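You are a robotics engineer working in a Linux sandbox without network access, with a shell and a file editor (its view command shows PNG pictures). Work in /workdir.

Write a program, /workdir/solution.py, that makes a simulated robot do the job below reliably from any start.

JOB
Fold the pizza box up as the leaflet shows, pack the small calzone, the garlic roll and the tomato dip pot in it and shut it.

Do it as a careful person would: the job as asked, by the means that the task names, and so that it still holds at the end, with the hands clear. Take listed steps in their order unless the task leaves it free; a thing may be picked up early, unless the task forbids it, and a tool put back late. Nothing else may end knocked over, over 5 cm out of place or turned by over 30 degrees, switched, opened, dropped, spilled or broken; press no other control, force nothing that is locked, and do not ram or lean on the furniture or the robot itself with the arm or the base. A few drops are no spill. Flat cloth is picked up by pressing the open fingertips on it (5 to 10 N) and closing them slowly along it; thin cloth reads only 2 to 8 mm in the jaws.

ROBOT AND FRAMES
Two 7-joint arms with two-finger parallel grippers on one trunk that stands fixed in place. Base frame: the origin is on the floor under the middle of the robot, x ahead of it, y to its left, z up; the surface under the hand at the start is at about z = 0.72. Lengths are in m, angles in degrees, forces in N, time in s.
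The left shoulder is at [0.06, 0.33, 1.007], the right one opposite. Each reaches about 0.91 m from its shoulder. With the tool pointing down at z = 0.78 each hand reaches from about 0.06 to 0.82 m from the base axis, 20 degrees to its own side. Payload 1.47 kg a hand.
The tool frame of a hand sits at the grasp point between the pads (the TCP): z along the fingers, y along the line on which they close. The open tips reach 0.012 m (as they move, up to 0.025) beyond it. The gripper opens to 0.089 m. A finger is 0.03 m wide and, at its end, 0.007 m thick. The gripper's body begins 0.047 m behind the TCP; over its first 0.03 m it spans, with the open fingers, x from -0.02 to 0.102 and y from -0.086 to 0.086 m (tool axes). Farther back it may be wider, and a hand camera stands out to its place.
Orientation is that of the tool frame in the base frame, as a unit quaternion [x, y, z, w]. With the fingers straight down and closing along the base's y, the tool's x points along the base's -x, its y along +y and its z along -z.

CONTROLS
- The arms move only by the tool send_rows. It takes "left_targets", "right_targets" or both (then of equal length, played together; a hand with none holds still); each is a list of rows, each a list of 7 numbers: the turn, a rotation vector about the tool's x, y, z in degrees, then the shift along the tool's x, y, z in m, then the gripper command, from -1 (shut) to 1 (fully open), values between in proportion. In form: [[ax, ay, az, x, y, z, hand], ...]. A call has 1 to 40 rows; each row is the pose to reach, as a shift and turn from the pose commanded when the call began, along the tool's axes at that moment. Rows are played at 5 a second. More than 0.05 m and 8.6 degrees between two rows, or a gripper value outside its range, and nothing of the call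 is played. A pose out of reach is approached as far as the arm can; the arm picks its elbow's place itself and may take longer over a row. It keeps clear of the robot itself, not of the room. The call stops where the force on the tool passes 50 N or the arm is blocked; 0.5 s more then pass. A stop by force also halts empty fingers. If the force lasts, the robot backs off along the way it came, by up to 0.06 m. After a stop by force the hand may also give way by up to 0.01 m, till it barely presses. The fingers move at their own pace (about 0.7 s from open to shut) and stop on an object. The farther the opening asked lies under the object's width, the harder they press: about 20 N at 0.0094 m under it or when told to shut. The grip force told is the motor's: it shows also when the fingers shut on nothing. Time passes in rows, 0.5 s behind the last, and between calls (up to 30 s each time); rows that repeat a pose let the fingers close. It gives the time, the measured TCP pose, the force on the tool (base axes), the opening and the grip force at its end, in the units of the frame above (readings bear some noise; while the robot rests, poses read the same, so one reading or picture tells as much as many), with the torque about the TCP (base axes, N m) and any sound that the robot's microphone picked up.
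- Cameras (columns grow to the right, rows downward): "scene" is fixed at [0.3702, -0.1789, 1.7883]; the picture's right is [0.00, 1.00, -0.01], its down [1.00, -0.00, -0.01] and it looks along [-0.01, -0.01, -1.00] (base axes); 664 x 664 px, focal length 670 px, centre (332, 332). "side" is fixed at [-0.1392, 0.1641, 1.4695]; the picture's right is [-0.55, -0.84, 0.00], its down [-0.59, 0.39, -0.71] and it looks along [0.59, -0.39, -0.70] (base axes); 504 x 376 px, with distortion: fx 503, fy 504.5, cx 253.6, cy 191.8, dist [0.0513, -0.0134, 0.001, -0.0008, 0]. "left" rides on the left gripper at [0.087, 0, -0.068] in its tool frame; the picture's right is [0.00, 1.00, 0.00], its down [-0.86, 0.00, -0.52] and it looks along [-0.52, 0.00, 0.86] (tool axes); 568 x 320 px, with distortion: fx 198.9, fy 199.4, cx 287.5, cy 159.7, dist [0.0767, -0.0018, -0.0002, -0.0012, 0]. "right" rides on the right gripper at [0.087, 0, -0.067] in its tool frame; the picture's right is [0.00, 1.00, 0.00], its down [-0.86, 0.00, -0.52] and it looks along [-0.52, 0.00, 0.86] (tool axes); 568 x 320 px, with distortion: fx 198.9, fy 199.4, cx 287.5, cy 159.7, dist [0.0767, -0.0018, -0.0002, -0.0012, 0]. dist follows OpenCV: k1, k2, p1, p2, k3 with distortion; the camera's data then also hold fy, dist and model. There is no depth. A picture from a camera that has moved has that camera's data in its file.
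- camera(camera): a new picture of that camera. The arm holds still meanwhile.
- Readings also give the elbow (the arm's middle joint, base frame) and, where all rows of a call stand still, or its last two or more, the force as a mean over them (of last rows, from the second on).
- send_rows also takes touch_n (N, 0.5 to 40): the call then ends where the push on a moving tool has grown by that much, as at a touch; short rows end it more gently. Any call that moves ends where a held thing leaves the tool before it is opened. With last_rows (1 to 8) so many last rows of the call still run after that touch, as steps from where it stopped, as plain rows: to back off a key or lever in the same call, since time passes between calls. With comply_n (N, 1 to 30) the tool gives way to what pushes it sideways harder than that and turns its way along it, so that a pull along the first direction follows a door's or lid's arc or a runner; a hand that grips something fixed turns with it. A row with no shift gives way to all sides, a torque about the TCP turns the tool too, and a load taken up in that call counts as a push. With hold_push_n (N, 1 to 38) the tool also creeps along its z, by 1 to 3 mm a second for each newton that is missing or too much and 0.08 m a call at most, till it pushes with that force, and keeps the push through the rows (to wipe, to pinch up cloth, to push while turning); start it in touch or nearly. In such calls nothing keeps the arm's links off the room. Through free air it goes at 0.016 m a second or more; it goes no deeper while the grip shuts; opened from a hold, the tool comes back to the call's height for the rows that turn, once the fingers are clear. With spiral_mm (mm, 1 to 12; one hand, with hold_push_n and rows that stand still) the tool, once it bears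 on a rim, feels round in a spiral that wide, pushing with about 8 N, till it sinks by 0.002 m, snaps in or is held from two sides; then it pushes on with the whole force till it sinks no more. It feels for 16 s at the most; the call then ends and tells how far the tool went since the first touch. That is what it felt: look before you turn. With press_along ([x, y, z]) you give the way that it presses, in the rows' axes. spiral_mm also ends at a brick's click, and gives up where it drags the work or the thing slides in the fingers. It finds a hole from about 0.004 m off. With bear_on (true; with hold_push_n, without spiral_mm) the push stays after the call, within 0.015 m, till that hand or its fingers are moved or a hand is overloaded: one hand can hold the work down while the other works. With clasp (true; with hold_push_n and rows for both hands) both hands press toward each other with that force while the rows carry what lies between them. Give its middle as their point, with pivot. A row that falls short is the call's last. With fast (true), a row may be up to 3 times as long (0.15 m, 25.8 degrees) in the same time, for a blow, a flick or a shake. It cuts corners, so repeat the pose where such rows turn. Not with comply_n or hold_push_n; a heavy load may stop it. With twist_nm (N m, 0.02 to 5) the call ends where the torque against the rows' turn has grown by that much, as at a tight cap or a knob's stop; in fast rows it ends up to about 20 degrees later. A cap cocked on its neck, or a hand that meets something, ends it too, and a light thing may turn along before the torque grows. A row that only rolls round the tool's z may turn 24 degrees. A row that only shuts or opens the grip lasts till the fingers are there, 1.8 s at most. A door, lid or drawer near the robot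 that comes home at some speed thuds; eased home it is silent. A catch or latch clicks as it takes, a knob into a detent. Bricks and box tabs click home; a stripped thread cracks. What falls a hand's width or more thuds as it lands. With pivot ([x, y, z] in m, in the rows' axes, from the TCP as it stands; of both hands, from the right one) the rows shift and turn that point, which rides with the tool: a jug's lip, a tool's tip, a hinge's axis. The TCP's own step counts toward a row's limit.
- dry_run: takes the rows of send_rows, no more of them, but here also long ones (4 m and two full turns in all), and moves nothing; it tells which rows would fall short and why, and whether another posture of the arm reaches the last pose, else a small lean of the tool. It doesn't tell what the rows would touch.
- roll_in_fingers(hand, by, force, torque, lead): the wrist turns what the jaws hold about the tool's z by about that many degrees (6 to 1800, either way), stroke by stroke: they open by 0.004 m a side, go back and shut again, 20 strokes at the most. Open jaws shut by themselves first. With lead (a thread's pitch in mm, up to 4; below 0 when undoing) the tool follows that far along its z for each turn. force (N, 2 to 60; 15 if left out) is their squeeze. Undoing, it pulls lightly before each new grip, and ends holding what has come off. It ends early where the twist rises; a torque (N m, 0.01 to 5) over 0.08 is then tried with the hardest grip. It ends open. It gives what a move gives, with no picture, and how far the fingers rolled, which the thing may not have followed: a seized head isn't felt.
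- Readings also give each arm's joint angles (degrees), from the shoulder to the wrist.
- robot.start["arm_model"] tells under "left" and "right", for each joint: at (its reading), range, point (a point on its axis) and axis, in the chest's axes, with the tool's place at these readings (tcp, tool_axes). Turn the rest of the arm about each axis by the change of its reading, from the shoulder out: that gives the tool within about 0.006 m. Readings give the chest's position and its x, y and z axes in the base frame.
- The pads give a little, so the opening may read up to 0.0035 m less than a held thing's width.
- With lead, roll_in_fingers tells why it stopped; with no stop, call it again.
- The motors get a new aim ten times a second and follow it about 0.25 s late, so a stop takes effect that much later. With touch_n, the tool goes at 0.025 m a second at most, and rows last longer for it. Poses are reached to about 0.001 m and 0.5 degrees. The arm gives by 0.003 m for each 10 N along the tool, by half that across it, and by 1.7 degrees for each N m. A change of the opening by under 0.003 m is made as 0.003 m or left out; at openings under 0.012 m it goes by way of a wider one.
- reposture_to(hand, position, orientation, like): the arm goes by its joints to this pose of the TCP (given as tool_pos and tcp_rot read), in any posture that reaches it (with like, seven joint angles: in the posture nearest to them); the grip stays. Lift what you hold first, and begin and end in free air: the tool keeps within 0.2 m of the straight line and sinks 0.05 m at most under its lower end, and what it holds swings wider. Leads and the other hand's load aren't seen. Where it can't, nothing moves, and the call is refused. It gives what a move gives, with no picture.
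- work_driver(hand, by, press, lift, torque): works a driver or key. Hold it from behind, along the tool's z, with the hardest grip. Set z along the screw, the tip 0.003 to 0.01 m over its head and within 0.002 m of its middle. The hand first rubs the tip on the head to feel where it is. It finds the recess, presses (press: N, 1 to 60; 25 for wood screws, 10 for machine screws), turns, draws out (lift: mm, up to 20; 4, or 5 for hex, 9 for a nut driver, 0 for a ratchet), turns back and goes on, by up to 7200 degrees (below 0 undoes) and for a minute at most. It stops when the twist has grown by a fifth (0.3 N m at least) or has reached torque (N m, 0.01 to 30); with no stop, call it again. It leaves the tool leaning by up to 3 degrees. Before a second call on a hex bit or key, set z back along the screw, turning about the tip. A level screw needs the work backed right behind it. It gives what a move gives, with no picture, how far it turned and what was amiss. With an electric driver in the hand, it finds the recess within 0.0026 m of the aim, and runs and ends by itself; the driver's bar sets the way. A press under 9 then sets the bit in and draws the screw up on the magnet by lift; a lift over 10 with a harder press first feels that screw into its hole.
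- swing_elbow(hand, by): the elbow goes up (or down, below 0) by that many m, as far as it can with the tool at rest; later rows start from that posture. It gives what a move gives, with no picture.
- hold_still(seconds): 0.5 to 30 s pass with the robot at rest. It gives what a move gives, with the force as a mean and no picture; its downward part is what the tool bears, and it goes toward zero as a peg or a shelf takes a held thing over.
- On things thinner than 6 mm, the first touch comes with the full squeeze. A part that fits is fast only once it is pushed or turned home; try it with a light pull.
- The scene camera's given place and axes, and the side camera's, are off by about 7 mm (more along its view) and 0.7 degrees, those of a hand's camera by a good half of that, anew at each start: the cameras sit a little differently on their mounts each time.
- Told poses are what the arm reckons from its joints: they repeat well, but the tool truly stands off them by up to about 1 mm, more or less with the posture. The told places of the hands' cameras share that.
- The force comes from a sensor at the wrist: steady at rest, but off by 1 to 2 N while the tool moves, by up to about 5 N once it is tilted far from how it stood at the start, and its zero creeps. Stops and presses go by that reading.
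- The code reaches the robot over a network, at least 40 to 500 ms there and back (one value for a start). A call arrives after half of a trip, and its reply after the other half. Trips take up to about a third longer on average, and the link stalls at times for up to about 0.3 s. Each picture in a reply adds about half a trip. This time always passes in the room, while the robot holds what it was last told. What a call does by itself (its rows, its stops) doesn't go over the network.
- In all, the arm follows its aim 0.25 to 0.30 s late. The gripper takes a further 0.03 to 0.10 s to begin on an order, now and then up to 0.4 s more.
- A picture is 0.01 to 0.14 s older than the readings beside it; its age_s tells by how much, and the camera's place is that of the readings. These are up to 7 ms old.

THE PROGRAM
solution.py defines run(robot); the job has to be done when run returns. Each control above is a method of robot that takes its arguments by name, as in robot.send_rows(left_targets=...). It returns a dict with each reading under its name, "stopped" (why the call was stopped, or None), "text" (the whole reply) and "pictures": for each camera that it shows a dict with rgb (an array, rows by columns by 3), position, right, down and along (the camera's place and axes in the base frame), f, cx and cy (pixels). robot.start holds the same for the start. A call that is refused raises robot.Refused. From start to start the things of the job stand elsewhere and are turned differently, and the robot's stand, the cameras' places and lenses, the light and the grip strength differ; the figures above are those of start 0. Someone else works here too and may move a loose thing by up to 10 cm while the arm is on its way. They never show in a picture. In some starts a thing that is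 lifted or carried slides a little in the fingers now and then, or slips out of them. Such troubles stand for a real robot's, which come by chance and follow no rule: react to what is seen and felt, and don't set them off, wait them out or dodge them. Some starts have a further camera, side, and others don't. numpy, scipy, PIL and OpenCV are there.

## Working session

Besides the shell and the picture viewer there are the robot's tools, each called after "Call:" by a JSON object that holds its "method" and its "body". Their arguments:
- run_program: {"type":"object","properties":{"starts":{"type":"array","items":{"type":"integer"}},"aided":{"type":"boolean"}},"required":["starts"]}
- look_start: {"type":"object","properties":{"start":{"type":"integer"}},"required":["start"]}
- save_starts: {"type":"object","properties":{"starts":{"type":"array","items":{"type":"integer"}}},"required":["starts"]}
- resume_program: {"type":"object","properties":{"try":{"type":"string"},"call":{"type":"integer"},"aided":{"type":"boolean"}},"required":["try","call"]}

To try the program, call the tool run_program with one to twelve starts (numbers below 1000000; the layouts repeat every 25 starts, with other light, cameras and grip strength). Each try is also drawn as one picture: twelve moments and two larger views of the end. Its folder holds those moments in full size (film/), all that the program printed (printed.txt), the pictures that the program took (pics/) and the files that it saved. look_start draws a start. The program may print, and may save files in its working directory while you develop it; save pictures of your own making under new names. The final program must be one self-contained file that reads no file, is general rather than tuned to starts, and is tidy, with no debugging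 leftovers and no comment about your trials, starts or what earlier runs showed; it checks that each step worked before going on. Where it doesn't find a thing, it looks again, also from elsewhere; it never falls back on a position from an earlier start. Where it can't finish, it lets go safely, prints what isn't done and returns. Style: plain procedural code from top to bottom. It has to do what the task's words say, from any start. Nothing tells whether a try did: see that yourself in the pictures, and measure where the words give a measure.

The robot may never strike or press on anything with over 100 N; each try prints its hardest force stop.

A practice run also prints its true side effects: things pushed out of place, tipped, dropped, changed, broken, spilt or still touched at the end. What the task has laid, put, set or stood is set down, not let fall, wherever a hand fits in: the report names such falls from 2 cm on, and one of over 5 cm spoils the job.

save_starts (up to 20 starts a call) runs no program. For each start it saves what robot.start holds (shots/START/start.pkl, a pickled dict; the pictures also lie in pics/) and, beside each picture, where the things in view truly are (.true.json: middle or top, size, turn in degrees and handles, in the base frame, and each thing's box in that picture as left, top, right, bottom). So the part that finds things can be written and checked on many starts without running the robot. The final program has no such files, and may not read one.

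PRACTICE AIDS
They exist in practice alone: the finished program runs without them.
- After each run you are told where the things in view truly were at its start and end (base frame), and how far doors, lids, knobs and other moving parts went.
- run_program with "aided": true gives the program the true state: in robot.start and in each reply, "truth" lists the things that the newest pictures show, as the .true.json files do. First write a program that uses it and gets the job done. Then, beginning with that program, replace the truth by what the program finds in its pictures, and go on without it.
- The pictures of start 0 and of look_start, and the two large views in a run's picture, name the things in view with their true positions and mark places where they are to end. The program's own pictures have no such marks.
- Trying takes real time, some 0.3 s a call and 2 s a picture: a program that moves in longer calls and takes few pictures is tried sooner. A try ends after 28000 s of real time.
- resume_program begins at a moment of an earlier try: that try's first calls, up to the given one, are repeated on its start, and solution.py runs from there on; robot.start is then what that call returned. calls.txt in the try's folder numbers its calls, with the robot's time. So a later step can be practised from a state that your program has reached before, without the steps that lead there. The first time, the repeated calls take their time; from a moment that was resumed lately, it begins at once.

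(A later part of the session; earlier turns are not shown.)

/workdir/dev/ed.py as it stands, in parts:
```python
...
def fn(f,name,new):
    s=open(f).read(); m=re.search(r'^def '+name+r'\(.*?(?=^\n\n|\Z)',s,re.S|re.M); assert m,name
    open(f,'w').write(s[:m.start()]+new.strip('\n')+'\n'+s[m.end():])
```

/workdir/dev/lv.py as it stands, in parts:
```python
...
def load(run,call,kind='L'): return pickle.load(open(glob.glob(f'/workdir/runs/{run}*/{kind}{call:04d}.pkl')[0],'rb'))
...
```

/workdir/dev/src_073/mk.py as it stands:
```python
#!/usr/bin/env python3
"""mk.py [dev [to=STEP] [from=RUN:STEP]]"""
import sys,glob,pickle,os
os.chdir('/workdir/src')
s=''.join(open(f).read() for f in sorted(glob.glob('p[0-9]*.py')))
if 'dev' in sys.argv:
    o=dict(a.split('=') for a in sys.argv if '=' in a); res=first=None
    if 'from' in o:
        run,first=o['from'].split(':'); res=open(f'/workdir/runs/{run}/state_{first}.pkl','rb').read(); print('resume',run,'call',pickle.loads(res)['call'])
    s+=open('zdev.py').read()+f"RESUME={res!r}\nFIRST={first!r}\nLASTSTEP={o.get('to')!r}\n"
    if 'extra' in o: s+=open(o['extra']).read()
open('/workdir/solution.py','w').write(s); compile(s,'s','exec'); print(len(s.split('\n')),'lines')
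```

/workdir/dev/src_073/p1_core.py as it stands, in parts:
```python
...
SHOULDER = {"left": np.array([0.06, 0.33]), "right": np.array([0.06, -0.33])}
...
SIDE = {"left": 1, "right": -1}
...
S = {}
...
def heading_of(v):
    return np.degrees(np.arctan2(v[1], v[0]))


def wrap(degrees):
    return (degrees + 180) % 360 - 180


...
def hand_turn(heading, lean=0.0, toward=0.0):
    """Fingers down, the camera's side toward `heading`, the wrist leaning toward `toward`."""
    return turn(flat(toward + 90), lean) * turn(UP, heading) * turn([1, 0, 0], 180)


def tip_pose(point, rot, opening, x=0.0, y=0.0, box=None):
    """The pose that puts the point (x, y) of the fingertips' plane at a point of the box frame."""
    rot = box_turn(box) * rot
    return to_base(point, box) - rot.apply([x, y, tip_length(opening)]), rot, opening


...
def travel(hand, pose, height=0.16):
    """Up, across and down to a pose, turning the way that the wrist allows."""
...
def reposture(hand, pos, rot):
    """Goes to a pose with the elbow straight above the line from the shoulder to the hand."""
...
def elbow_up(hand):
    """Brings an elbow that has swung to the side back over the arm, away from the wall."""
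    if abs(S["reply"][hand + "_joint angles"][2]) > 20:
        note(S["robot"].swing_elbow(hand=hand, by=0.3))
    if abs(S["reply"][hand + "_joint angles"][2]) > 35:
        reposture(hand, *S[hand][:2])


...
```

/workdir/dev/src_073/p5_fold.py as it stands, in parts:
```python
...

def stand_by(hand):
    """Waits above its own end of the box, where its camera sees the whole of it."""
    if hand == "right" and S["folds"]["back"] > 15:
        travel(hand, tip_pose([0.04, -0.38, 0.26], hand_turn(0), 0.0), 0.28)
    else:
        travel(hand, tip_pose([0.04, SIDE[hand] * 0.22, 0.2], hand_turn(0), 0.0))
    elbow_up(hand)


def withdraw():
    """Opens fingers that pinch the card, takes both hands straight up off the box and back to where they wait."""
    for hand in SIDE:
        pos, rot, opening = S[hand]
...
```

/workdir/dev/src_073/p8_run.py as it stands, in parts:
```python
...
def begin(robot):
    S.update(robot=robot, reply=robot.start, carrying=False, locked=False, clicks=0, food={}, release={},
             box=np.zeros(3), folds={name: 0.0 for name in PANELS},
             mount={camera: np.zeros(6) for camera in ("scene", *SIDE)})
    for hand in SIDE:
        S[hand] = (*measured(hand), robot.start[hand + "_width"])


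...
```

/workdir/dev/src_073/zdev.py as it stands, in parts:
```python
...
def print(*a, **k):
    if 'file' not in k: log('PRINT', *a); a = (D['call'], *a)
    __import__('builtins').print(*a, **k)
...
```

```bash
cd /workdir; grep -n "wrist_roll\|reposture\|elbow_up" src/p*.py; cat src/p6_food.py
```

```text
src/p1_core.py:193:def wrist_roll(hand, pos, rot):
src/p1_core.py:204:    rolled = wrist_roll(hand, goal, pose[1]) - wrist_roll(hand, pos, rot)
src/p1_core.py:214:def reposture(hand, pos, rot):
src/p1_core.py:217:    like = [-SIDE[hand] * bearing, -10, 0, 110, 0, 70, SIDE[hand] * wrist_roll(hand, pos, rot)]
src/p1_core.py:218:    note(S["robot"].reposture_to(hand=hand, position=pos.tolist(), orientation=rot.as_quat().tolist(),
src/p1_core.py:223:def elbow_up(hand):
src/p1_core.py:228:        reposture(hand, *S[hand][:2])
src/p4_look.py:15:        reposture("left", above(0.36, 0.30), hand_turn(90))
src/p4_look.py:17:        reposture("right", above(0.50, -0.30), hand_turn(0))
src/p5_fold.py:12:    elbow_up(hand)
src/p6_food.py:82:        elbow_up("left")


# ---------------------------------------------------------------- the food

FOODS = {"calzone": 0.048, "garlic roll": 0.046, "dip pot": 0.049}  # the opening that holds each without a dent
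CALZONE_LENGTH = 0.114
FOOD_WIDTH = 0.054
FOOD_HEIGHT = 0.032
BOARD_HEIGHT = 0.012
CARRY_HEIGHT = 0.06
LOOSE = 0.062
CELL = 0.002


def food_colours(view, grid, name):
    """Maps (0 to 1) of where a view shows the pot's white lid or the baked food's gold.
    The card looks more golden in the sun than in the shade, so gold is told from it at several levels."""
    rgb, (shade, brightness) = sample(view, slopes(view, grid)), view["light"]
    if name == "dip pot":
        white = likeness(view, rgb)[..., WHITE] * (rgb[..., 1] > 1.15 * brightness)
        return [cv2.morphologyEx(white.astype(np.float32), cv2.MORPH_CLOSE, np.ones((5, 5), np.uint8))]
    over_red, over_blue = np.moveaxis(tint(rgb) - shade, -1, 0)
    bright = (over_red > -0.45) & (rgb[..., 1] > 0.6 * brightness)
    return [np.clip((over_blue - level) / 0.05, 0, 1) * bright for level in (0.29, 0.34, 0.39, 0.44)]


def food_outline(name, yaw, grown=0.0):
    """A disc, or the calzone's half moon, on a patch of cells."""
    x, y = np.meshgrid(*[np.arange(-40, 41) * CELL] * 2, indexing="ij")
    if name != "calzone":
        return np.hypot(x, y) < FOOD_WIDTH / 2 + grown
    c, s, _ = flat(yaw)
    along, across = c * x + s * y, c * y - s * x + FOOD_WIDTH / 2
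    return (np.hypot(along / (CALZONE_LENGTH / 2 + grown), across / (FOOD_WIDTH + grown)) < 1) & (across > -grown)


def other_foods(name):
    """The middles of discs, each as wide as a food, that cover the other foods."""
    return [place[:2] + flat(place[2])[:2] * along for other, place in S["food"].items() if other != name
            for along in ((-0.03, -0.015, 0, 0.015, 0.03) if other == "calzone" else [0])]


def spot_food(view, name, around, reach, support):
    """The best match for a food within `reach` of a point: (score, x, y, turn)."""
    xs, ys = (middle + np.arange(-reach - 0.08, reach + 0.08, CELL) for middle in around)
    grid = table_grid(xs, ys, support + FOOD_HEIGHT * (1 if name == "dip pot" else 0.45))
    colours = np.array(food_colours(view, grid, name), np.float32)
    for point in other_foods(name):
        colours[:, np.linalg.norm(grid[..., :2] - point, axis=-1) < FOOD_WIDTH / 2] = 0
    on_table = np.outer(xs > S["edge"], ys < S["wall"] + TABLE_LENGTH)[40:-40, 40:-40]
    best = -1.0, 0, 0, 0
    for yaw in range(0, 360, 4) if name == "calzone" else [0]:
        inside, ring = food_outline(name, yaw), food_outline(name, yaw, 0.011) & ~food_outline(name, yaw, 0.003)
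        pattern = (inside / inside.sum() - 1.3 * ring / ring.sum()).astype(np.float32)
        for colour in colours:
            scores = cv2.GaussianBlur(cv2.matchTemplate(colour, pattern, cv2.TM_CCORR), (0, 0), 1) * on_table
            i, j = np.unravel_index(scores.argmax(), scores.shape)
            best = max(best, (float(scores[i, j]), xs[i + 40], ys[j + 40], yaw))
    return best


def box_place(place):
    return to_box([*place[:2], 0])[:2]


def in_box(place, margin=0.0):
    return np.abs(box_place(place)).max() < 0.103 + margin


def support_under(view, place):
    """The height of what a food stands on: the box's floor, the table or the serving board."""
    if in_box(place):
        return CARD
    ring = np.array([[[*place[:2], TABLE_Z] + flat(a) * r for a in range(0, 360, 10)] for r in (0.03, 0.035)])
    return 0.0 if likeness(view, sample(view, slopes(view, ring)))[..., TABLE].mean() > 0.1 else BOARD_HEIGHT


def look_down_at(place, height=0.17):
    """Takes a picture with the left hand's camera from nearly straight above a place."""
    travel("left", (np.array([place[0] - 0.035, place[1], TABLE_Z + height]), hand_turn(0), FULL_OPEN))
    if height > 0.2:
        elbow_up("left")
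    return look("left")[0]


def look_closely(name, place):
    """Looks from low down until the best match lies under the camera; returns its score and (x, y, turn, support)."""
    for _ in range(3):
        view, last = look_down_at(place), place
        score, *place, _ = spot_food(view, name, last, 0.11, BOARD_HEIGHT)
        if score < 0.45 or np.linalg.norm(np.subtract(place, last)) < 0.03:
            break
    support = support_under(view, place)
    score, *found = spot_food(view, name, last, 0.11, support)
    return score, np.array([*found, support])


def find_food(name):
    """Finds a food from above, wherever it is, and notes its place.
    Tells whether it shows its whole outline, as it does when it lies flat."""
    places = [S["box"][:2] + by for by in ([0.05, 0.25], [0.2, 0.2], [-0.08, 0.22], [0.05, 0.36], [0, 0.03])]
    if name in S["food"]:
        places.insert(0, S["food"][name][:2])
    best = 0.45, None
    for place in places:
        rough = spot_food(look_down_at(place, 0.28), name, place, 0.2, BOARD_HEIGHT)
        if rough[0] > 0.2:
            best = max(best, look_closely(name, rough[1:3]), key=lambda match: match[0])
        if best[0] > 0.62:
            break
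    if best[1] is None:
        raise Trouble(f"the {name} was not found")
    S["food"][name] = best[1]
    return best[0] > (0.74 if name == "calzone" else 0.62)


def choose_grip(name):
    """The heading and the opening that leave the fingers room beside the box's walls and the other foods."""
    place, yaw = S["food"][name][:2], S["food"][name][2]
    walls = [to_base(flat(a) * 0.103 / np.abs(flat(a)).max())[:2] for a in range(0, 360, 2)]
    def room(heading, opening):
        fingers = np.array([place + flat(heading + 90)[:2] * side * out + flat(heading)[:2] * along
                            for side in (-1, 1) for out in (0.03, opening / 2 + 0.007)
                            for along in (-HALF_FINGER, 0, HALF_FINGER)])
        return min(np.linalg.norm(fingers - point, axis=1).min() - gap
                   for points, gap in ((walls, 0.014), (other_foods(name), 0.028)) for point in points)
    for opening in (FULL_OPEN, 0.078, 0.068):
        heading = max([wrap(2 * yaw) / 2] if name == "calzone" else range(-90, 90, 10),
                      key=lambda heading: min(room(heading, opening), 0.025) - 0.00005 * abs(heading))
        if room(heading, opening) > 0:
            return heading, opening
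    return None


def food_pose(place, z, heading, opening):
    """The upright left hand, its fingertips at height z."""
    return np.array([*place[:2], TABLE_Z + z + tip_length(opening)]), hand_turn(heading), opening


def nudge(start, stroke, z):
    """Lowers the shut fingertips to height z beside a food, or onto its rim, and pushes it along."""
    heading = wrap(2 * heading_of(stroke) + 180) / 2
    travel("left", food_pose(start, 0.08, heading, 0.0), 0.12)
    if move("left", [food_pose(start, z, heading, 0.0)], 0.002, touch_n=2):
        z = tip_place("left")[2]
    move("left", [food_pose(start + stroke, z, heading, 0.0)], 0.002, touch_n=5)
    move("left", [(S["left"][0] - unit(stroke) * 0.004 + UP * 0.01, *S["left"][1:])], 0.005)


def free_food(name, tip_way):
    """Makes a food ready to be gripped: it is pushed off a wall or off its neighbour,
    or, if it stands on its edge, tipped over to one side (`tip_way` 1 or -1)."""
    *place, yaw, support = S["food"][name]
    place = np.array([*place, 0])
    x, y = box_place(place)
    outward = box_turn().apply([0, np.sign(y), 0] if abs(y) > abs(x) else [np.sign(x), 0, 0])
    if in_box(place):
        nudge(place + outward * min(0.038, 0.0875 - max(abs(x), abs(y))), outward * -0.04, 0.016)
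    elif in_box(place, 0.07) and S["box"][1] > S["lane"] - 0.07:
        drag_tray(outward * -0.04, -0.072 * np.sign(x))
    elif tip_way:
        way = flat(yaw + 90 * tip_way)
        nudge(place - way * 0.04, way * 0.08, support + 0.042)
    else:
        nearest = min(other_foods(name), key=lambda point: np.linalg.norm(point - place[:2]))
        way = unit(place - [*nearest, 0])
        nudge(place - way * 0.02, way * 0.035, support + 0.015)


def feel_support(place, heading, z):
    """Lowers the fingertips from height z in small steps; returns the height at which they meet something."""
    rest = force("left")
    while z > -0.002 and (force("left") - rest)[2] < 1:
        z -= 0.0006
        move("left", [food_pose(place, z, heading, LOOSE)] * 2)
    return z + 0.0003 * (force("left") - rest)[2]


def holds_food():
    return S["reply"]["left_finger_force"] > 1.0


def grip_food(name, heading, opening):
    """Shuts the fingers on a food in small steps, low down. Tells whether they hold it."""
    place = S["food"][name]
    travel("left", food_pose(place, 0.08, heading, opening), 0.12)
    score, *found = spot_food(look("left")[0], name, place[:2], 0.11, place[3])
    if score > 0.45 and np.linalg.norm(found[:2] - place[:2]) > 0.018:
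        raise Trouble(f"the {name} has moved")
    z = place[3] + 0.003
    if move("left", [food_pose(place, z, heading, opening)], 0.004, touch_n=3):
        z = tip_place("left")[2] + 0.003
    if z > place[3] + 0.018:
        return False
    move("left", [food_pose(place, z, heading, LOOSE)[:2] + (opening,)] + [food_pose(place, z, heading, LOOSE)] * 3)
    if name == "calzone":  # its rim is thin
        z = feel_support(place, heading, z)
    pos, rot, _ = food_pose(place, z, heading, FOODS[name])
    widths = np.linspace(LOOSE, FOODS[name], int((LOOSE - FOODS[name]) / 0.0031) + 1)
    move("left", [(pos, rot, width) for width in np.repeat(widths, 4)])
    S["carrying"] = holds_food()
    return S["carrying"]


def carry_to(name, spot):
    """Carries the food just over the front wall and lowers it to the box's floor, where the fingers are to lie
    across the calzone or along a diagonal. Tells whether it stayed in the fingers."""
    for _ in range(3):
        locate()
        place, heading = to_base([*spot, 0]), S["box"][2] - 45 * np.sign(spot[0])
        lifted = shifted("left", UP * (CARRY_HEIGHT - tip_place("left")[2]))
        move("left", [lifted, lifted] + [food_pose(place, CARRY_HEIGHT, heading, FOODS[name])] * 2, 0.025)
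        held = holds_food()
        lower_food()
        if tip_place("left")[2] < 0.022 or not held:
            return held
    raise Trouble(f"the {name}'s spot is not free")


def lower_food():
    move("left", [shifted("left", UP * (CARD - tip_place("left")[2]))], 0.004, touch_n=3)


def release_food():
    """Lowers whatever the left fingers hold until it stands, opens them and draws them up."""
    carrying, S["carrying"] = S["carrying"], False
    if carrying and tip_place("left")[2] > 0.022:
        lower_food()
    if S["left"][2] > FOOD_WIDTH / 2:
        opening = max(S["left"][2], LOOSE + 0.005)
        move("left", [shifted("left", np.zeros(3), opening)] * 3 + [shifted("left", UP * 0.04, opening)], 0.01)


def free_spot(name, side):
    """The first spot of the box's floor that the other foods leave free."""
    spots = [(0, -0.042)] if name == "calzone" else [(x * side, y) for y in (0.039, -0.039) for x in (0.039, -0.039)]
    return max(spots, key=lambda spot: min(0.066, *(np.linalg.norm(box_place(p) - spot) for p in other_foods(name))))


def pack(name, side):
    """The step has worked when the food has been set down and is then seen at its spot.
    One that has fallen into the box and lies flat where the fingers cannot get at it may stay there."""
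    put, missed, nudges = False, np.inf, 0
    for _ in range(12):
        try:
            whole = find_food(name)
            locate()
            place, spot, grip = S["food"][name][:2].copy(), free_spot(name, side), choose_grip(name)
            if (put and np.linalg.norm(box_place(place) - spot) < 0.014) or (whole and in_box(place) and nudges > 2):
                return
            put = False
            if not grip or (not whole and nudges < 2) or np.linalg.norm(place - missed) < 0.008:
                free_food(name, (-1) ** nudges if name == "calzone" and grip else 0)
                missed, nudges = np.inf, nudges + 1
            elif grip_food(name, *grip):
                put = carry_to(name, spot)
                S["food"][name][:2] = S["left"][0][:2]
            else:
                missed = place
        except Trouble as trouble:
            print("Starting the step again:", trouble)
        release_food()
    raise Trouble(f"the {name} could not be packed")


def pack_food():
    for name in FOODS:
        find_food(name)
    side = 1 if S["food"]["garlic roll"][0] > S["food"]["dip pot"][0] else -1
    for name in FOODS:
        pack(name, side)
```

```bash
cd /workdir; cat src/p7_shut.py; sed -n 1,45p src/p2_model.py
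```

```text
# ---------------------------------------------------------------- shutting the box


def guide_pose(y, z, lean):
    """The left fingertips' corners before the front wall, the hand leaning away from the lid."""
    return tip_pose([0, y, z], hand_turn(90, lean, 90), 0.05, x=-HALF_FINGER)


def lid_pose(angle, outside=0.0015):
    """The right hand's leading fingertip near the lid's free edge."""
    return tip_pose(lid_place(angle, 0.175, outside), hand_turn(0, 22, -90), 0.08, y=-0.047)


def straddle_pose(slope, y):
    """One finger behind the back wall at y, the other on the lid, which stands `slope` above level."""
    ahead, above, _ = flat(22) * 0.08
    z = 0.051 + (ahead - 0.0015) * np.tan(np.radians(slope)) - above
    return tip_pose([0, y, z], hand_turn(0, 22, -90), 0.08, y=0.04)


def bring_lid_over():
    """The left hand stops the box from sliding while the right one pushes the lid nearly down."""
    first = min(S["folds"]["back"] + S["folds"]["lid"], 110)
    travel("left", guide_pose(0.17, 0.15, 40))
    pos, rot, opening = lid_pose(first)
    travel("right", (pos + box_turn().apply([0, -0.07, 0]), rot, opening), 0.28)
    locate()
    S["release"]["left"] = guide_pose(0.165, 0.08, 10)
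    move("left", [guide_pose(0.15, 0.07, 40), guide_pose(0.13, 0.043, 40), guide_pose(0.11, 0.043, 40)], 0.01)
    move("right", [lid_pose(a) for a in np.arange(first - 8, 113, 3)], 0.012)
    if move("right", [straddle_pose(*place) for place in ((58, -0.135), (50, -0.125), (42, -0.118), (34, -0.114),
                                                          (26, -0.113), (15, -0.113))], 0.004, touch_n=15):
        raise Trouble("the lid jams")
    move("right", [straddle_pose(15, -0.107)], 0.002)
    move("left", [guide_pose(0.135, 0.045, 40), guide_pose(0.15, 0.054, 10)], 0.01)


def tuck_flap():
    """The left fingertips come in just over the front wall and hold the flap behind it while the lid is lowered.
    Tells whether they met the flap, as they do until the lid stays down."""
    move("right", [straddle_pose(15, -0.107)], 0.002)
    move("left", [guide_pose(0.15, 0.054, 10)] * 3, 0.01)
    rest = force("left")
    move("left", [guide_pose(0.125, 0.054, 10)] + [guide_pose(0.09, 0.054, 10)] * 3, 0.003)
    met = (force("left") - rest)[1] > 1.5
    lowering = range(14, -1, -1)
    move_hands({"right": [straddle_pose(slope, -0.107) for slope in lowering],
                "left": [guide_pose(y, 0.054, 10) for y in np.interp(lowering, [1, 8], [0.094, 0.09])]})
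    move("left", [guide_pose(0.11, 0.057, 10), guide_pose(0.15, 0.06, 10)], 0.005)
    move("right", [straddle_pose(-1, -0.107)], 0.001)
    dwell(5)
    return met


def shut_lid():
    """The step has worked when the lid is seen to stay down with the hands away."""
    for _ in range(3):
        try:
            make_room(*FLAPS["flap"][6:])
            bring_lid_over()
            for _ in range(4):
                if not tuck_flap():
                    break
            move("right", [shifted("right", [0, -0.01, 0.02]), shifted("right", [0, -0.02, 0.1])], 0.005)
            withdraw()
            dwell(10)
            S["folds"].update(back=88, lid=91, flap=88)
            locate("lid", "back")
        except Trouble as trouble:
            let_go("left")
            S["folds"].update(back=49, lid=42)
            recover(trouble, "back", "lid", "flap")
        if S["folds"]["back"] + S["folds"]["lid"] > 175:
            return
    raise Trouble("the lid does not stay shut")


# ---------------------------------------------------------------- the box's shape


def mirrored(outline):
    return outline + [(-x, y) for x, y in outline[::-1]]


def make_panels():
    """name: (parent, a point of the crease, the heading out from it, outline), all as on the flat blank."""
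    panels = {
        "base": (None, (0, 0), 0, mirrored([(0.1015, -0.1065), (0.1015, 0.1066)])),
        "front": ("base", (0, 0.1066), 90, mirrored([(0.1, 0.1066), (0.1, 0.1547)])),
        "top": ("front", (0, 0.1547), 90, mirrored([(0.0975, 0.1547), (0.0975, 0.1613)])),
        "inner": ("top", (0, 0.1613), 90, mirrored([(0.0975, 0.1613), (0.096, 0.207)])),
        "back": ("base", (0, -0.1065), -90, mirrored([(0.1, -0.1545), (0.1, -0.1065)])),
        "lid": ("back", (0, -0.1545), -90, mirrored([(0.097, -0.358), (0.097, -0.1545)])),
        "flap": ("lid", (0, -0.358), -90, mirrored([(0.0805, -0.3975), (0.0925, -0.358)]))}
    for name, sign in (("far", 1), ("near", -1)):
        wall, out = name + " wall", 90 - 90 * sign
        for panel, parent, crease, heading, outline in (
                (wall, "base", (0.1015, 0), out,
                 [(0.1015, -0.1032), (0.1495, -0.1032), (0.1495, 0.1032), (0.1015, 0.1032)]),
                (name + " front ear", wall, (0.125, 0.1032), 90,
                 [(0.1045, 0.1032), (0.147, 0.1032), (0.147, 0.1425), (0.1375, 0.1625), (0.1045, 0.1625)]),
                (name + " back ear", wall, (0.125, -0.1032), -90,
                 [(0.1045, -0.1032), (0.147, -0.1032), (0.147, -0.139), (0.138, -0.159), (0.1045, -0.159)]),
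                (name + " tab", "inner", (0, 0.207), 90,
                 [(0.036, 0.207), (0.074, 0.207), (0.073, 0.21), (0.037, 0.21)]),
                (name + " wing", "lid", (0.097, -0.245), out,
                 [(0.097, -0.1595), (0.107, -0.163), (0.1195, -0.175), (0.1295, -0.19), (0.1365, -0.204),
                  (0.1365, -0.335), (0.097, -0.351)])):
            panels[panel] = (parent, (sign * crease[0], crease[1]), heading, [(sign * x, y) for x, y in outline])
    return panels


PANELS = make_panels()
LOCKED = {"front": 90, "top": 87, "inner": 92,
          "far wall": 90, "near wall": 90, "far front ear": 90, "near front ear": 90}
TABLE, BROWN, WHITE = range(3)
TINTS = np.array([[0.25, 0.15], [-0.16, 0.29], [0.01, 0.02]])


def panel_frames(box, folds):
```

```bash
cd /workdir; python3 - <<'E'
import glob,pickle,re,numpy as np
from scipy.spatial.transform import Rotation
res={}
for f in sorted(glob.glob('runs/*/state_raise_lid.pkl')):
    try: S=pickle.load(open(f,'rb'))['S']
    except Exception as e: continue
    n=int(re.search(r'start(\d+)',f).group(1))
    if 'board' in S: res.setdefault(n%25,[]).append((f[5:8],n,round(S['wall'],3),round(S['board'],3),round(S['edge'],3),round(S['lane'],3),S['box'].round(3).tolist()))
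for k in sorted(res): print(k,res[k][-1])
E
grep -h "travel" runs/06[2-8]_start21/log.txt runs/06[2-8]_start24/log.txt 2>/dev/null | grep -E "1[67][0-9]\]" | cut -c1-170 | head -20
```

```text
0 ('068', 600, np.float64(-0.75), np.float64(0.035), np.float64(0.18), np.float64(-0.1), [0.437, -0.1, -0.301])
1 ('072', 1501, np.float64(-0.7), np.float64(0.125), np.float64(0.185), np.float64(-0.04), [0.438, -0.042, -0.025])
2 ('068', 727, np.float64(-0.695), np.float64(0.105), np.float64(0.185), np.float64(-0.035), [0.437, -0.035, 0.569])
3 ('068', 853, np.float64(-0.7), np.float64(0.065), np.float64(0.285), np.float64(-0.07), [0.438, -0.071, -0.216])
4 ('068', 979, np.float64(-0.745), np.float64(0.085), np.float64(0.235), np.float64(-0.085), [0.437, -0.084, -0.175])
5 ('068', 1105, np.float64(-0.65), np.float64(0.15), np.float64(0.185), np.float64(0.01), [0.439, 0.012, 0.145])
6 ('058', 6, np.float64(-0.65), np.float64(0.175), np.float64(0.185), np.float64(0.01), [0.437, 0.008, 0.448])
7 ('068', 1232, np.float64(-0.745), np.float64(0.055), np.float64(0.18), np.float64(-0.085), [0.438, -0.085, -0.632])
8 ('068', 2158, np.float64(-0.695), np.float64(0.075), np.float64(0.235), np.float64(-0.06), [0.439, -0.058, -0.434])
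9 ('072', 1609, np.float64(-0.65), np.float64(0.145), np.float64(0.185), np.float64(0.01), [0.438, 0.009, 0.418])
10 ('058', 10, np.float64(-0.7), np.float64(0.09), np.float64(0.24), np.float64(-0.045), [0.439, -0.044, 0.142])
11 ('062', 11, np.float64(-0.6), np.float64(0.2), np.float64(0.185), np.float64(0.06), [0.445, 0.06, -0.072])
12 ('072', 1387, np.float64(-0.75), np.float64(0.05), np.float64(0.335), np.float64(-0.09), [0.455, -0.09, -0.391])
13 ('072', 1713, np.float64(-0.745), np.float64(0.035), np.float64(0.285), np.float64(-0.1), [0.441, -0.1, -0.274])
14 ('072', 1814, np.float64(-0.695), np.float64(0.12), np.float64(0.185), np.float64(-0.035), [0.439, -0.035, 0.196])
15 ('072', 1915, np.float64(-0.6), np.float64(0.195), np.float64(0.24), np.float64(0.06), [0.439, 0.057, 0.039])
16 ('072', 2016, np.float64(-0.7), np.float64(0.1), np.float64(0.24), np.float64(-0.04), [0.439, -0.041, -0.101])
17 ('072', 2117, np.float64(-0.7), np.float64(0.07), np.float64(0.185), np.float64(-0.065), [0.438, -0.067, -0.668])
18 ('065', 18, np.float64(-0.7), np.float64(0.05), np.float64(0.235), np.float64(-0.085), [0.438, -0.086, 0.029])
19 ('065', 19, np.float64(-0.7), np.float64(0.11), np.float64(0.23), np.float64(-0.04), [0.438, -0.043, -0.227])
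20 ('065', 20, np.float64(-0.6), np.float64(0.245), np.float64(0.235), np.float64(0.06), [0.436, 0.058, 0.555])
21 ('065', 21, np.float64(-0.745), np.float64(0.105), np.float64(0.185), np.float64(-0.085), [0.438, -0.085, -0.27])
22 ('065', 22, np.float64(-0.645), np.float64(0.16), np.float64(0.18), np.float64(0.015), [0.437, 0.017, 0.233])
23 ('065', 23, np.float64(-0.7), np.float64(0.085), np.float64(0.235), np.float64(-0.05), [0.438, -0.05, 0.131])
24 ('065', 24, np.float64(-0.75), np.float64(0.055), np.float64(0.285), np.float64(-0.09), [0.439, -0.09, -0.213])
9 survey>travel  r*[ 330.5 -280.1  319. ] F[0.2 0.2 0. ] w88.9 j[  25  -41  -10  137   -7   84 -162] 
9 survey>travel  r*[ 329.9 -280.3  317. ] F[ 0.1 -0.1 -0.3] w88.8 j[  25  -42  -10  138   -7   83 -162] 
48 fold_flap>travel  r*[-165.6   -0.4  170.2] F[ 0.   0.2 -0.2] w50.4 j[  18  -46    7  163    6   63 -160] 
478 travel>rise  l[  34.9 -252.8    9. ] F[ 4.7  0.6 26. ] w0.0 g15.1 j[ 37  69  30  65 -14  26 -36] r*[-135.4 -243.7  137.2] F[ 0.1  0.2 -0.3] w49.9 j[-24 -46  25 167  2
479 fold_flap>travel  l[  34.9 -252.8    9. ] F[ 4.8  0.7 26.2] w0.0 g15.5 j[ 37  69  30  65 -14  26 -36] r*[-149.3 -245.3  170.2] F[ 0.1  0.5 -0.2] w49.9 j[-24 -53  22 1
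```

```bash
cd /workdir; for r in 068_start600 068_start979 068_start1232 072_start1387 072_start1713 065_start18 065_start21 065_start24 072_start2117 072_start1501 072_start1609; do echo == $r; python3 - $r <<'E'
import sys,re
L=open(f'/workdir/runs/{sys.argv[1]}/log.txt').read().split('\n')
on=False
for l in L:
    if '===== fold_lid_edges' in l: on=True
    if '===== raise_lid' in l: break
    if on:
        m=re.search(r' r\*(\[[^]]*\]).*?j(\[[^]]*\])',l)
        if m and ('travel' in l or 'elbow' in l):
            p=[float(x) for x in m.group(1)[1:-1].split()]
            if p[0]<-100 and 'fold_flap>travel' in l: print(l.split()[0],p,m.group(2))
        if '!' in l and 'reach' in l: print(l[:200])
E
done
```

```text
== 068_start600
461 [-151.2, -244.6, 171.4] [-33 -56  27 164  24  70 154]
501 [-150.7, -245.0, 170.0] [-24 -52  20 165  17  67 161]
524 [-150.4, -244.6, 169.3] [-30 -55  25 165  22  69 157]
549 [-150.2, -244.5, 169.6] [-29 -54  24 165  21  68 158]
== 068_start979
430 [-149.7, -245.5, 170.0] [  15  -52  -15  165  -13   66 -168]
472 [-150.4, -244.8, 170.4] [  31  -57  -29  164  -25   71 -157]
== 068_start1232
509 [-150.3, -244.7, 170.3] [  22  -54  -20  165  -17   68 -163]
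551 [-149.6, -245.3, 169.5] [  30  -56  -28  164  -24   70 -157]
== 072_start1387
468 [-149.7, -244.2, 170.5] [-24 -48  21 162  17  65 164]
509 [-150.3, -244.4, 170.0] [-40 -54  36 161  30  70 152]
== 072_start1713
467 [-149.6, -245.6, 170.3] [-28 -52  22 164  19  67 158]
507 [-150.2, -244.7, 169.9] [-24 -51  19 164  16  66 161]
== 065_start18
444 [-150.8, -245.6, 170.1] [-18 -52  17 165  14  66 167]
485 [-150.0, -244.7, 169.8] [-27 -54  25 164  22  69 160]
== 065_start21
544 [-150.4, -245.4, 170.6] [  41  -61  -36  163  -33   75 -149]
580 [-149.4, -244.6, 170.4] [  40  -60  -36  163  -32   74 -150]
== 065_start24
392    ! right hand out of reach, approached as far as the arm can: row 1
441    ! right hand out of reach, approached as far as the arm can: row 1
442 [-149.4, -245.5, 170.1] [-44 -62  38 163  34  76 147]
479 [-149.3, -245.3, 170.2] [-24 -53  22 165  19  68 162]
== 072_start2117
451    ! left hand out of reach, approached as far as the arm can: row 1
505    ! left hand out of reach, approached as far as the arm can: row 1
517    ! left hand out of reach, approached as far as the arm can: row 1
522 [-150.1, -244.1, 169.8] [  21  -52  -15  165  -13   66 -163]
564 [-151.1, -245.1, 169.7] [  30  -55  -24  165  -21   69 -156]
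572    ! left hand out of reach, approached as far as the arm can: row 1
620    ! left hand out of reach, approached as far as the arm can: row 1
== 072_start1501
597 [-149.9, -245.2, 169.4] [  46  -57  -33  163  -29   72 -143]
639 [-150.6, -244.8, 170.0] [  47  -57  -33  163  -29   72 -143]
== 072_start1609
487    ! right hand out of reach, approached as far as the arm can: row 1
536    ! right hand out of reach, approached as far as the arm can: row 1
548    ! right hand out of reach, approached as far as the arm can: row 1
552 [-150.5, -244.8, 170.2] [  23  -45   -1  163    0   62 -157]
591 [-149.7, -245.0, 170.2] [  27  -45   -4  163   -4   62 -154]
```

```bash
cd /workdir/src; python3 - <<'E'
exec(open('/workdir/dev/ed.py').read())
fn('p1_core.py','wrist_roll','''def wrist_roll(hand, pos, rot):
    """The camera's heading, counted from the line that runs from the shoulder to the hand.
    About half a turn is counted the way round that the wrist already stands."""
    bias = 0.12 * SIDE[hand] * S["reply"][hand + "_joint angles"][6]
    return wrap(heading_of(rot.apply([1, 0, 0])) - heading_of(pos[:2] - SHOULDER[hand]) - bias) + bias
''')
fn('p5_fold.py','stand_by','''def stand_by(hand):
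    """Waits above its own end of the box, where its camera sees the whole of it."""
    behind_lid = hand == "right" and S["folds"]["back"] > 15
    pose = tip_pose([0.04, -0.38, 0.26] if behind_lid else [0.04, SIDE[hand] * 0.22, 0.2], hand_turn(0), 0.0)
    try:
        travel(hand, pose, 0.28 if behind_lid else 0.16)
    except Trouble as trouble:
        if "reach" not in str(trouble):
            raise
        reposture(hand, *pose[:2])
    elbow_up(hand)
''')
E
cat > x/e5.py <<'E'
def run(robot):
    begin(robot)
    S.update(box=np.array([0.438, -0.085, 0.0]), locked=True, wall=-0.75, edge=0.285, board=0.055)
    S['folds'].update(LOCKED); S['folds'].update({'far wing': 97, 'near wing': 98, 'far back ear': 88, 'near back ear': 88})
    global wrist_roll
    new = wrist_roll
    wrist_roll = lambda hand, pos, rot: wrap(heading_of(rot.apply([1, 0, 0])) - heading_of(pos[:2] - SHOULDER[hand]))
    try:
        travel("right", tip_pose([0.04, -0.22, 0.2], hand_turn(0), 0.0))
    except Trouble as t:
        print('old:', t, S['reply']['right_joint angles'])
    wrist_roll = new
    withdraw()
    print(S['reply']['right_joint angles'], S['reply']['right_tool_pos'], S['reply']['right_elbow'])
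E
./mk.py dev extra=x/e5.py; grep -n -A12 "^def stand_by" p5_fold.py
```

```text
1623 lines
6:def stand_by(hand):
7-    """Waits above its own end of the box, where its camera sees the whole of it."""
8-    behind_lid = hand == "right" and S["folds"]["back"] > 15
9-    pose = tip_pose([0.04, -0.38, 0.26] if behind_lid else [0.04, SIDE[hand] * 0.22, 0.2], hand_turn(0), 0.0)
10-    try:
11-        travel(hand, pose, 0.28 if behind_lid else 0.16)
12-    except Trouble as trouble:
13-        if "reach" not in str(trouble):
14-            raise
15-        reposture(hand, *pose[:2])
16-    elbow_up(hand)
17-
18-
```

Call:
{"method": "resume_program", "body": {"try": "073_start6524", "call": 476}}

```text
start 6524: the program ran to its end; ended at 824 s after 6 calls; force stops 0; side effects: none; picture: runs/075_start6524/film.png
truly, at the start (base frame, m): pizza box middle [0.466, -0.155, 0.721], turned 160.0 degrees; small calzone middle [0.626, 0.096, 0.748], turned -105.0 degrees; pizza box inside top [0.465, -0.156, 0.723], turned 160.0 degrees; garlic roll middle [0.511, 0.128, 0.748], turned 75.0 degrees; tomato dip pot middle [0.432, 0.15, 0.748], turned -105.0 degrees; pizza box back wall middle [0.422, -0.278, 0.721], turned to -0.0 degrees (shut 90.0, open 0.0); pizza box left back ear middle [0.54, -0.32, 0.721], turned to 0.0 degrees (shut 90.0, open 0.0); pizza box right back ear middle [0.304, -0.235, 0.721], turned to 0.0 degrees (shut 90.0, open 0.0); pizza box lid middle [0.38, -0.396, 0.721], turned to -0.0 degrees (shut 90.0, open 0.0); pizza box left side middle [0.584, -0.197, 0.721], turned to 0.0 degrees (shut 90.0, open 0.0); serving board middle [0.545, 0.119, 0.726], turned -105.0 degrees; pizza box right side middle [0.348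, -0.113, 0.721], turned to 0.0 degrees (shut 90.0, open 0.0); pizza box left lid wing middle [0.488, -0.438, 0.721], turned to 0.0 degrees (shut 90.0, open 0.0); pizza box right lid wing middle [0.27, -0.36, 0.721], turned to 0.0 degrees (shut 90.0, open 0.0); pizza box right front ear middle [0.392, 0.012, 0.721], turned to -0.0 degrees (shut 90.0, open 0.0); folded red t-shirt middle [0.479, 0.392, 0.751], turned -89.0 degrees
truly, at the end (base frame, m): pizza box middle [0.434, -0.081, 0.722], turned 179.0 degrees; small calzone middle [0.626, 0.096, 0.748], turned -105.0 degrees; pizza box inside top [0.434, -0.083, 0.723], turned 179.0 degrees; garlic roll middle [0.511, 0.128, 0.748], turned 75.0 degrees; tomato dip pot middle [0.432, 0.15, 0.748], turned -105.0 degrees; pizza box wall top middle [0.435, 0.022, 0.77], turned to 87.9 degrees (shut 90.0, open 0.0); pizza box left lid wing middle [0.525, -0.342, 0.74], turned to 97.3 degrees (shut 90.0, open 0.0); serving board middle [0.545, 0.119, 0.726], turned -105.0 degrees; pizza box front wall middle [0.435, 0.026, 0.746], turned to 89.4 degrees (shut 90.0, open 0.0); pizza box lid middle [0.431, -0.337, 0.721], turned to 0.1 degrees (shut 90.0, open 0.0); pizza box inner wall middle [0.435, 0.018, 0.746], turned to 91.2 degrees (shut 90.0, open 0.0); pizza box left back ear middle [0.507, -0.186, 0.746], turned to 88.1 degrees (shut 90.0, open 0.0); pizza box back wall middle [0.432, -0.212, 0.722], turned to -0.1 degrees (shut 90.0, open 0.0); pizza box right lid wing middle [0.337, -0.34, 0.74], turned to 98.1 degrees (shut 90.0, open 0.0); pizza box right back ear middle [0.358, -0.184, 0.745], turned to 88.5 degrees (shut 90.0, open 0.0); pizza box lid flap middle [0.43, -0.459, 0.722], turned to 0.3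 degrees (shut 90.0, open 0.0)
truly, parts that move: pizza box back wall turns from 90 (shut) to 0 (open) degrees: -0 at the start, -0.1 to -0 on the way, -0.1 at the end; pizza box left back ear turns from 90 (shut) to 0 (open) degrees: 0 at the start, 0 to 88.1 on the way, 88.1 at the end; pizza box right back ear turns from 90 (shut) to 0 (open) degrees: 0 at the start, 0 to 88.5 on the way, 88.5 at the end; pizza box lid turns from 90 (shut) to 0 (open) degrees: -0 at the start, -0 to 0.1 on the way, 0.1 at the end; pizza box left side turns from 90 (shut) to 0 (open) degrees: 0 at the start, 0 to 90 on the way, 90 at the end; pizza box right side turns from 90 (shut) to 0 (open) degrees: 0 at the start, 0 to 90 on the way, 90 at the end; pizza box left lid wing turns from 90 (shut) to 0 (open) degrees: 0 at the start, 0 to 97.3 on the way, 97.3 at the end; pizza box right lid wing turns from 90 (shut) to 0 (open) degrees: 0 at the start, 0 to 98.1 on the way, 98.1 at the end
1 old: a move was cut short: out of reach [90.7, -115.3, -55.5, 157.3, -67.6, 126.8, -175.4]
6 [4.6, -7.9, -1.1, 129.5, -0.2, 58.6, 3.7] [0.4787, -0.3049, 0.944] [0.0721, -0.3298, 1.3041]
```

```bash
cd /workdir; cut -c1-200 runs/075_start6524/log.txt; grep -l "limit" runs/0[6-7]*/log.txt | while read f; do n=$(grep -m1 -E "^[0-9]+ +! .*limit" $f | cut -d' ' -f1); [ -z "$n" ] && continue; if awk -v n=$n '$1==n' $f | grep -q slide_blank; then echo "== $f $n"; awk -v n=$n '$1>=n-4 && $1<=n' $f | cut -c1-260; fi; done
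```

```text
1 run>travel  l[  34.2 -253.    11. ] F[ 4.4  1.  27.7] w0.0 g18.8 j[ 36  67  30  67 -14  25 -36] r*[-137.5 -242.5  144.1] F[ 0.5  0.6 -0.5] w0.0 g20.5 j[  91 -115  -56  157  -68  127 -175] 
1    ! right hand out of reach, approached as far as the arm can: row 1 (row 1: joint 2, 7 at its end (1 is at the shoulder); short by 0.012 m and 7.0 degrees)
1 PRINT old: a move was cut short: out of reach [90.7, -115.3, -55.5, 157.3, -67.6, 126.8, -175.4]
2 withdraw>rise  l*[  24.3 -249.4   89. ] F[0.6 0.9 0.5] w0.0 g20.5 
3 travel>rise  l*[  25.3 -249.9  140.1] F[0.  1.  0.9] w0.0 g20.6 j[ 35  54  33  68 -11  39 -33] 
4 stand_by>travel  l*[ 39.8 220.2 198.5] F[0.3 0.1 0. ] w0.0 g20.2 j[ 18   0   7 121   0  59  25] 
5 stand_by>travel  r*[-136.5 -242.   144.8] F[ 0.5  0.5 -0.5] w0.0 g20.4 j[  92 -116  -55  156  -68  127 -175] 
5    ! right hand out of reach, approached as far as the arm can: row 1 (row 1: joint 2, 7 at its end (1 is at the shoulder); short by 0.012 m and 7.0 degrees)
6 stand_by>reposture  r[  40.6 -219.9  199.9] F[0.3 0.8 0. ] w0.0 g20.7 
6 PRINT [4.6, -7.9, -1.1, 129.5, -0.2, 58.6, 3.7] [0.4787, -0.3049, 0.944] [0.0721, -0.3298, 1.3041]
== runs/065_start19/log.txt 268
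264 slide_blank>press_to  l[  0.3 130.8   3.2] F[-0.4  0.8 11.3] w0.0 g22.1 r*[  12.4 -220.1    2.1] F[-3.1 -0.8 14.2] w0.0 g21.7 
265 slide_blank>press_to  l[  0.3 130.8   3.2] F[-0.6  0.8 11.5] w0.0 g21.8 r*[  12.3 -220.1    2.1] F[-0.7  0.4 13.2] w0.0 g22.5 
266 bring_box>slide_blank  l*[  6.2 130.5   3.1] F[-6.   1.2 13.6] w0.0 g22.4 r*[  18.3 -220.1    2.2] F[-6.7 -1.5 16.9] w0.0 g22.0 
267 bring_box>slide_blank  l*[  5.6 130.2   3.3] F[-5.9  0.1 13. ] w0.0 g23.1 r*[  18.8 -219.9    2.4] F[-6.5 -1.2 15.2] w0.0 g22.1 
268 bring_box>slide_blank  l*[  3.5 130.5   3.5] F[-0.2  0.  -0.1] w0.0 g23.0 r*[  15.9 -219.1    2.4] F[-0.2  0.   1.9] w0.0 g21.7 
268    ! stopped in row 3 (right hand): the force on the tool passed its limit at 50 N (the readings are from after the stop); the commanded pose is now the measured one
268 PRINT Starting the step again: a move was cut short: stopped in row 3 (right hand): the force on the tool passed its limit at 50 N (the readings are from after the stop); the commanded pose is now the measured one
== runs/072_start2016/log.txt 35
31 slide_blank>press_to  l[ -0.  129.9   3.2] F[-0.9 -0.3 11.5] w0.0 g22.2 r*[  17.1 -219.9    3.5] F[-1.8  1.2 10.1] w0.0 g22.8 
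32 slide_blank>press_to  l[ -0.  129.9   3.2] F[-1.  -0.5 11.4] w0.0 g22.2 r*[  17.2 -220.     3.5] F[-1.   0.6 11.8] w0.0 g22.5 
33 bring_box>slide_blank  l*[  3.9 121.7   3.2] F[-2.6  5.7 14. ] w0.0 g21.9 r*[  17.4 -229.6    3.4] F[-0.2  4.5 11.8] w0.0 g22.0 
34 bring_box>slide_blank  l*[  3.5 122.7   3.5] F[-2.3  5.3 14. ] w0.0 g21.6 r*[  17.4 -229.4    3.3] F[-0.7  5.7 12.3] w0.0 g22.0 
35 bring_box>slide_blank  l*[ -0.8 133.4   3.8] F[-0.7  0.   1.1] w0.0 g21.8 r*[  16.5 -219.4    3.7] F[-0.3 -1.   1.8] w0.0 g22.3 
35    ! stopped in row 2 (right hand): the force on the tool passed its limit at 50 N (the readings are from after the stop); the commanded pose is now the measured one
35 PRINT Starting the step again: a move was cut short: stopped in row 2 (right hand): the force on the tool passed its limit at 50 N (the readings are from after the stop); the commanded pose is now the measured one
== runs/072_start2117/log.txt 271
267 bring_box>slide_blank  l*[  8.2 129.4   3.1] F[-6.9  2.5 14.8] w0.0 g14.2 r*[  36.2 -220.3    2.5] F[-4.9 -0.6 13.6] w0.0 g14.0 
268 bring_box>slide_blank  l*[  7.5 129.    2.8] F[-6.2  0.9 12.1] w0.0 g14.0 r*[  35.9 -219.9    2.3] F[-5.2 -1.2 13.4] w0.0 g14.4 
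269 bring_box>slide_blank  l*[  8.2 129.    3. ] F[-6.5  1.6 14.2] w0.0 g14.1 r*[  36.3 -219.8    2.6] F[-4.2 -2.  11.4] w0.0 g14.1 
270 bring_box>slide_blank  l*[  8.7 129.1   3. ] F[-6.2  1.2 11.8] w0.0 g14.0 r*[  36.7 -219.5    2.2] F[-4.5 -0.6 12.2] w0.0 g14.0 
271 bring_box>slide_blank  l*[  7.7 129.3   3.3] F[0.1 0.6 1.8] w0.0 g14.2 r*[  37.  -219.     2.6] F[-0.2 -0.1  3.2] w0.0 g13.7 
271    ! stopped in row 3 (right hand): the force on the tool passed its limit at 50 N (the readings are from after the stop); the commanded pose is now the measured one
271 PRINT Starting the step again: a move was cut short: stopped in row 3 (right hand): the force on the tool passed its limit at 50 N (the readings are from after the stop); the commanded pose is now the measured one
```

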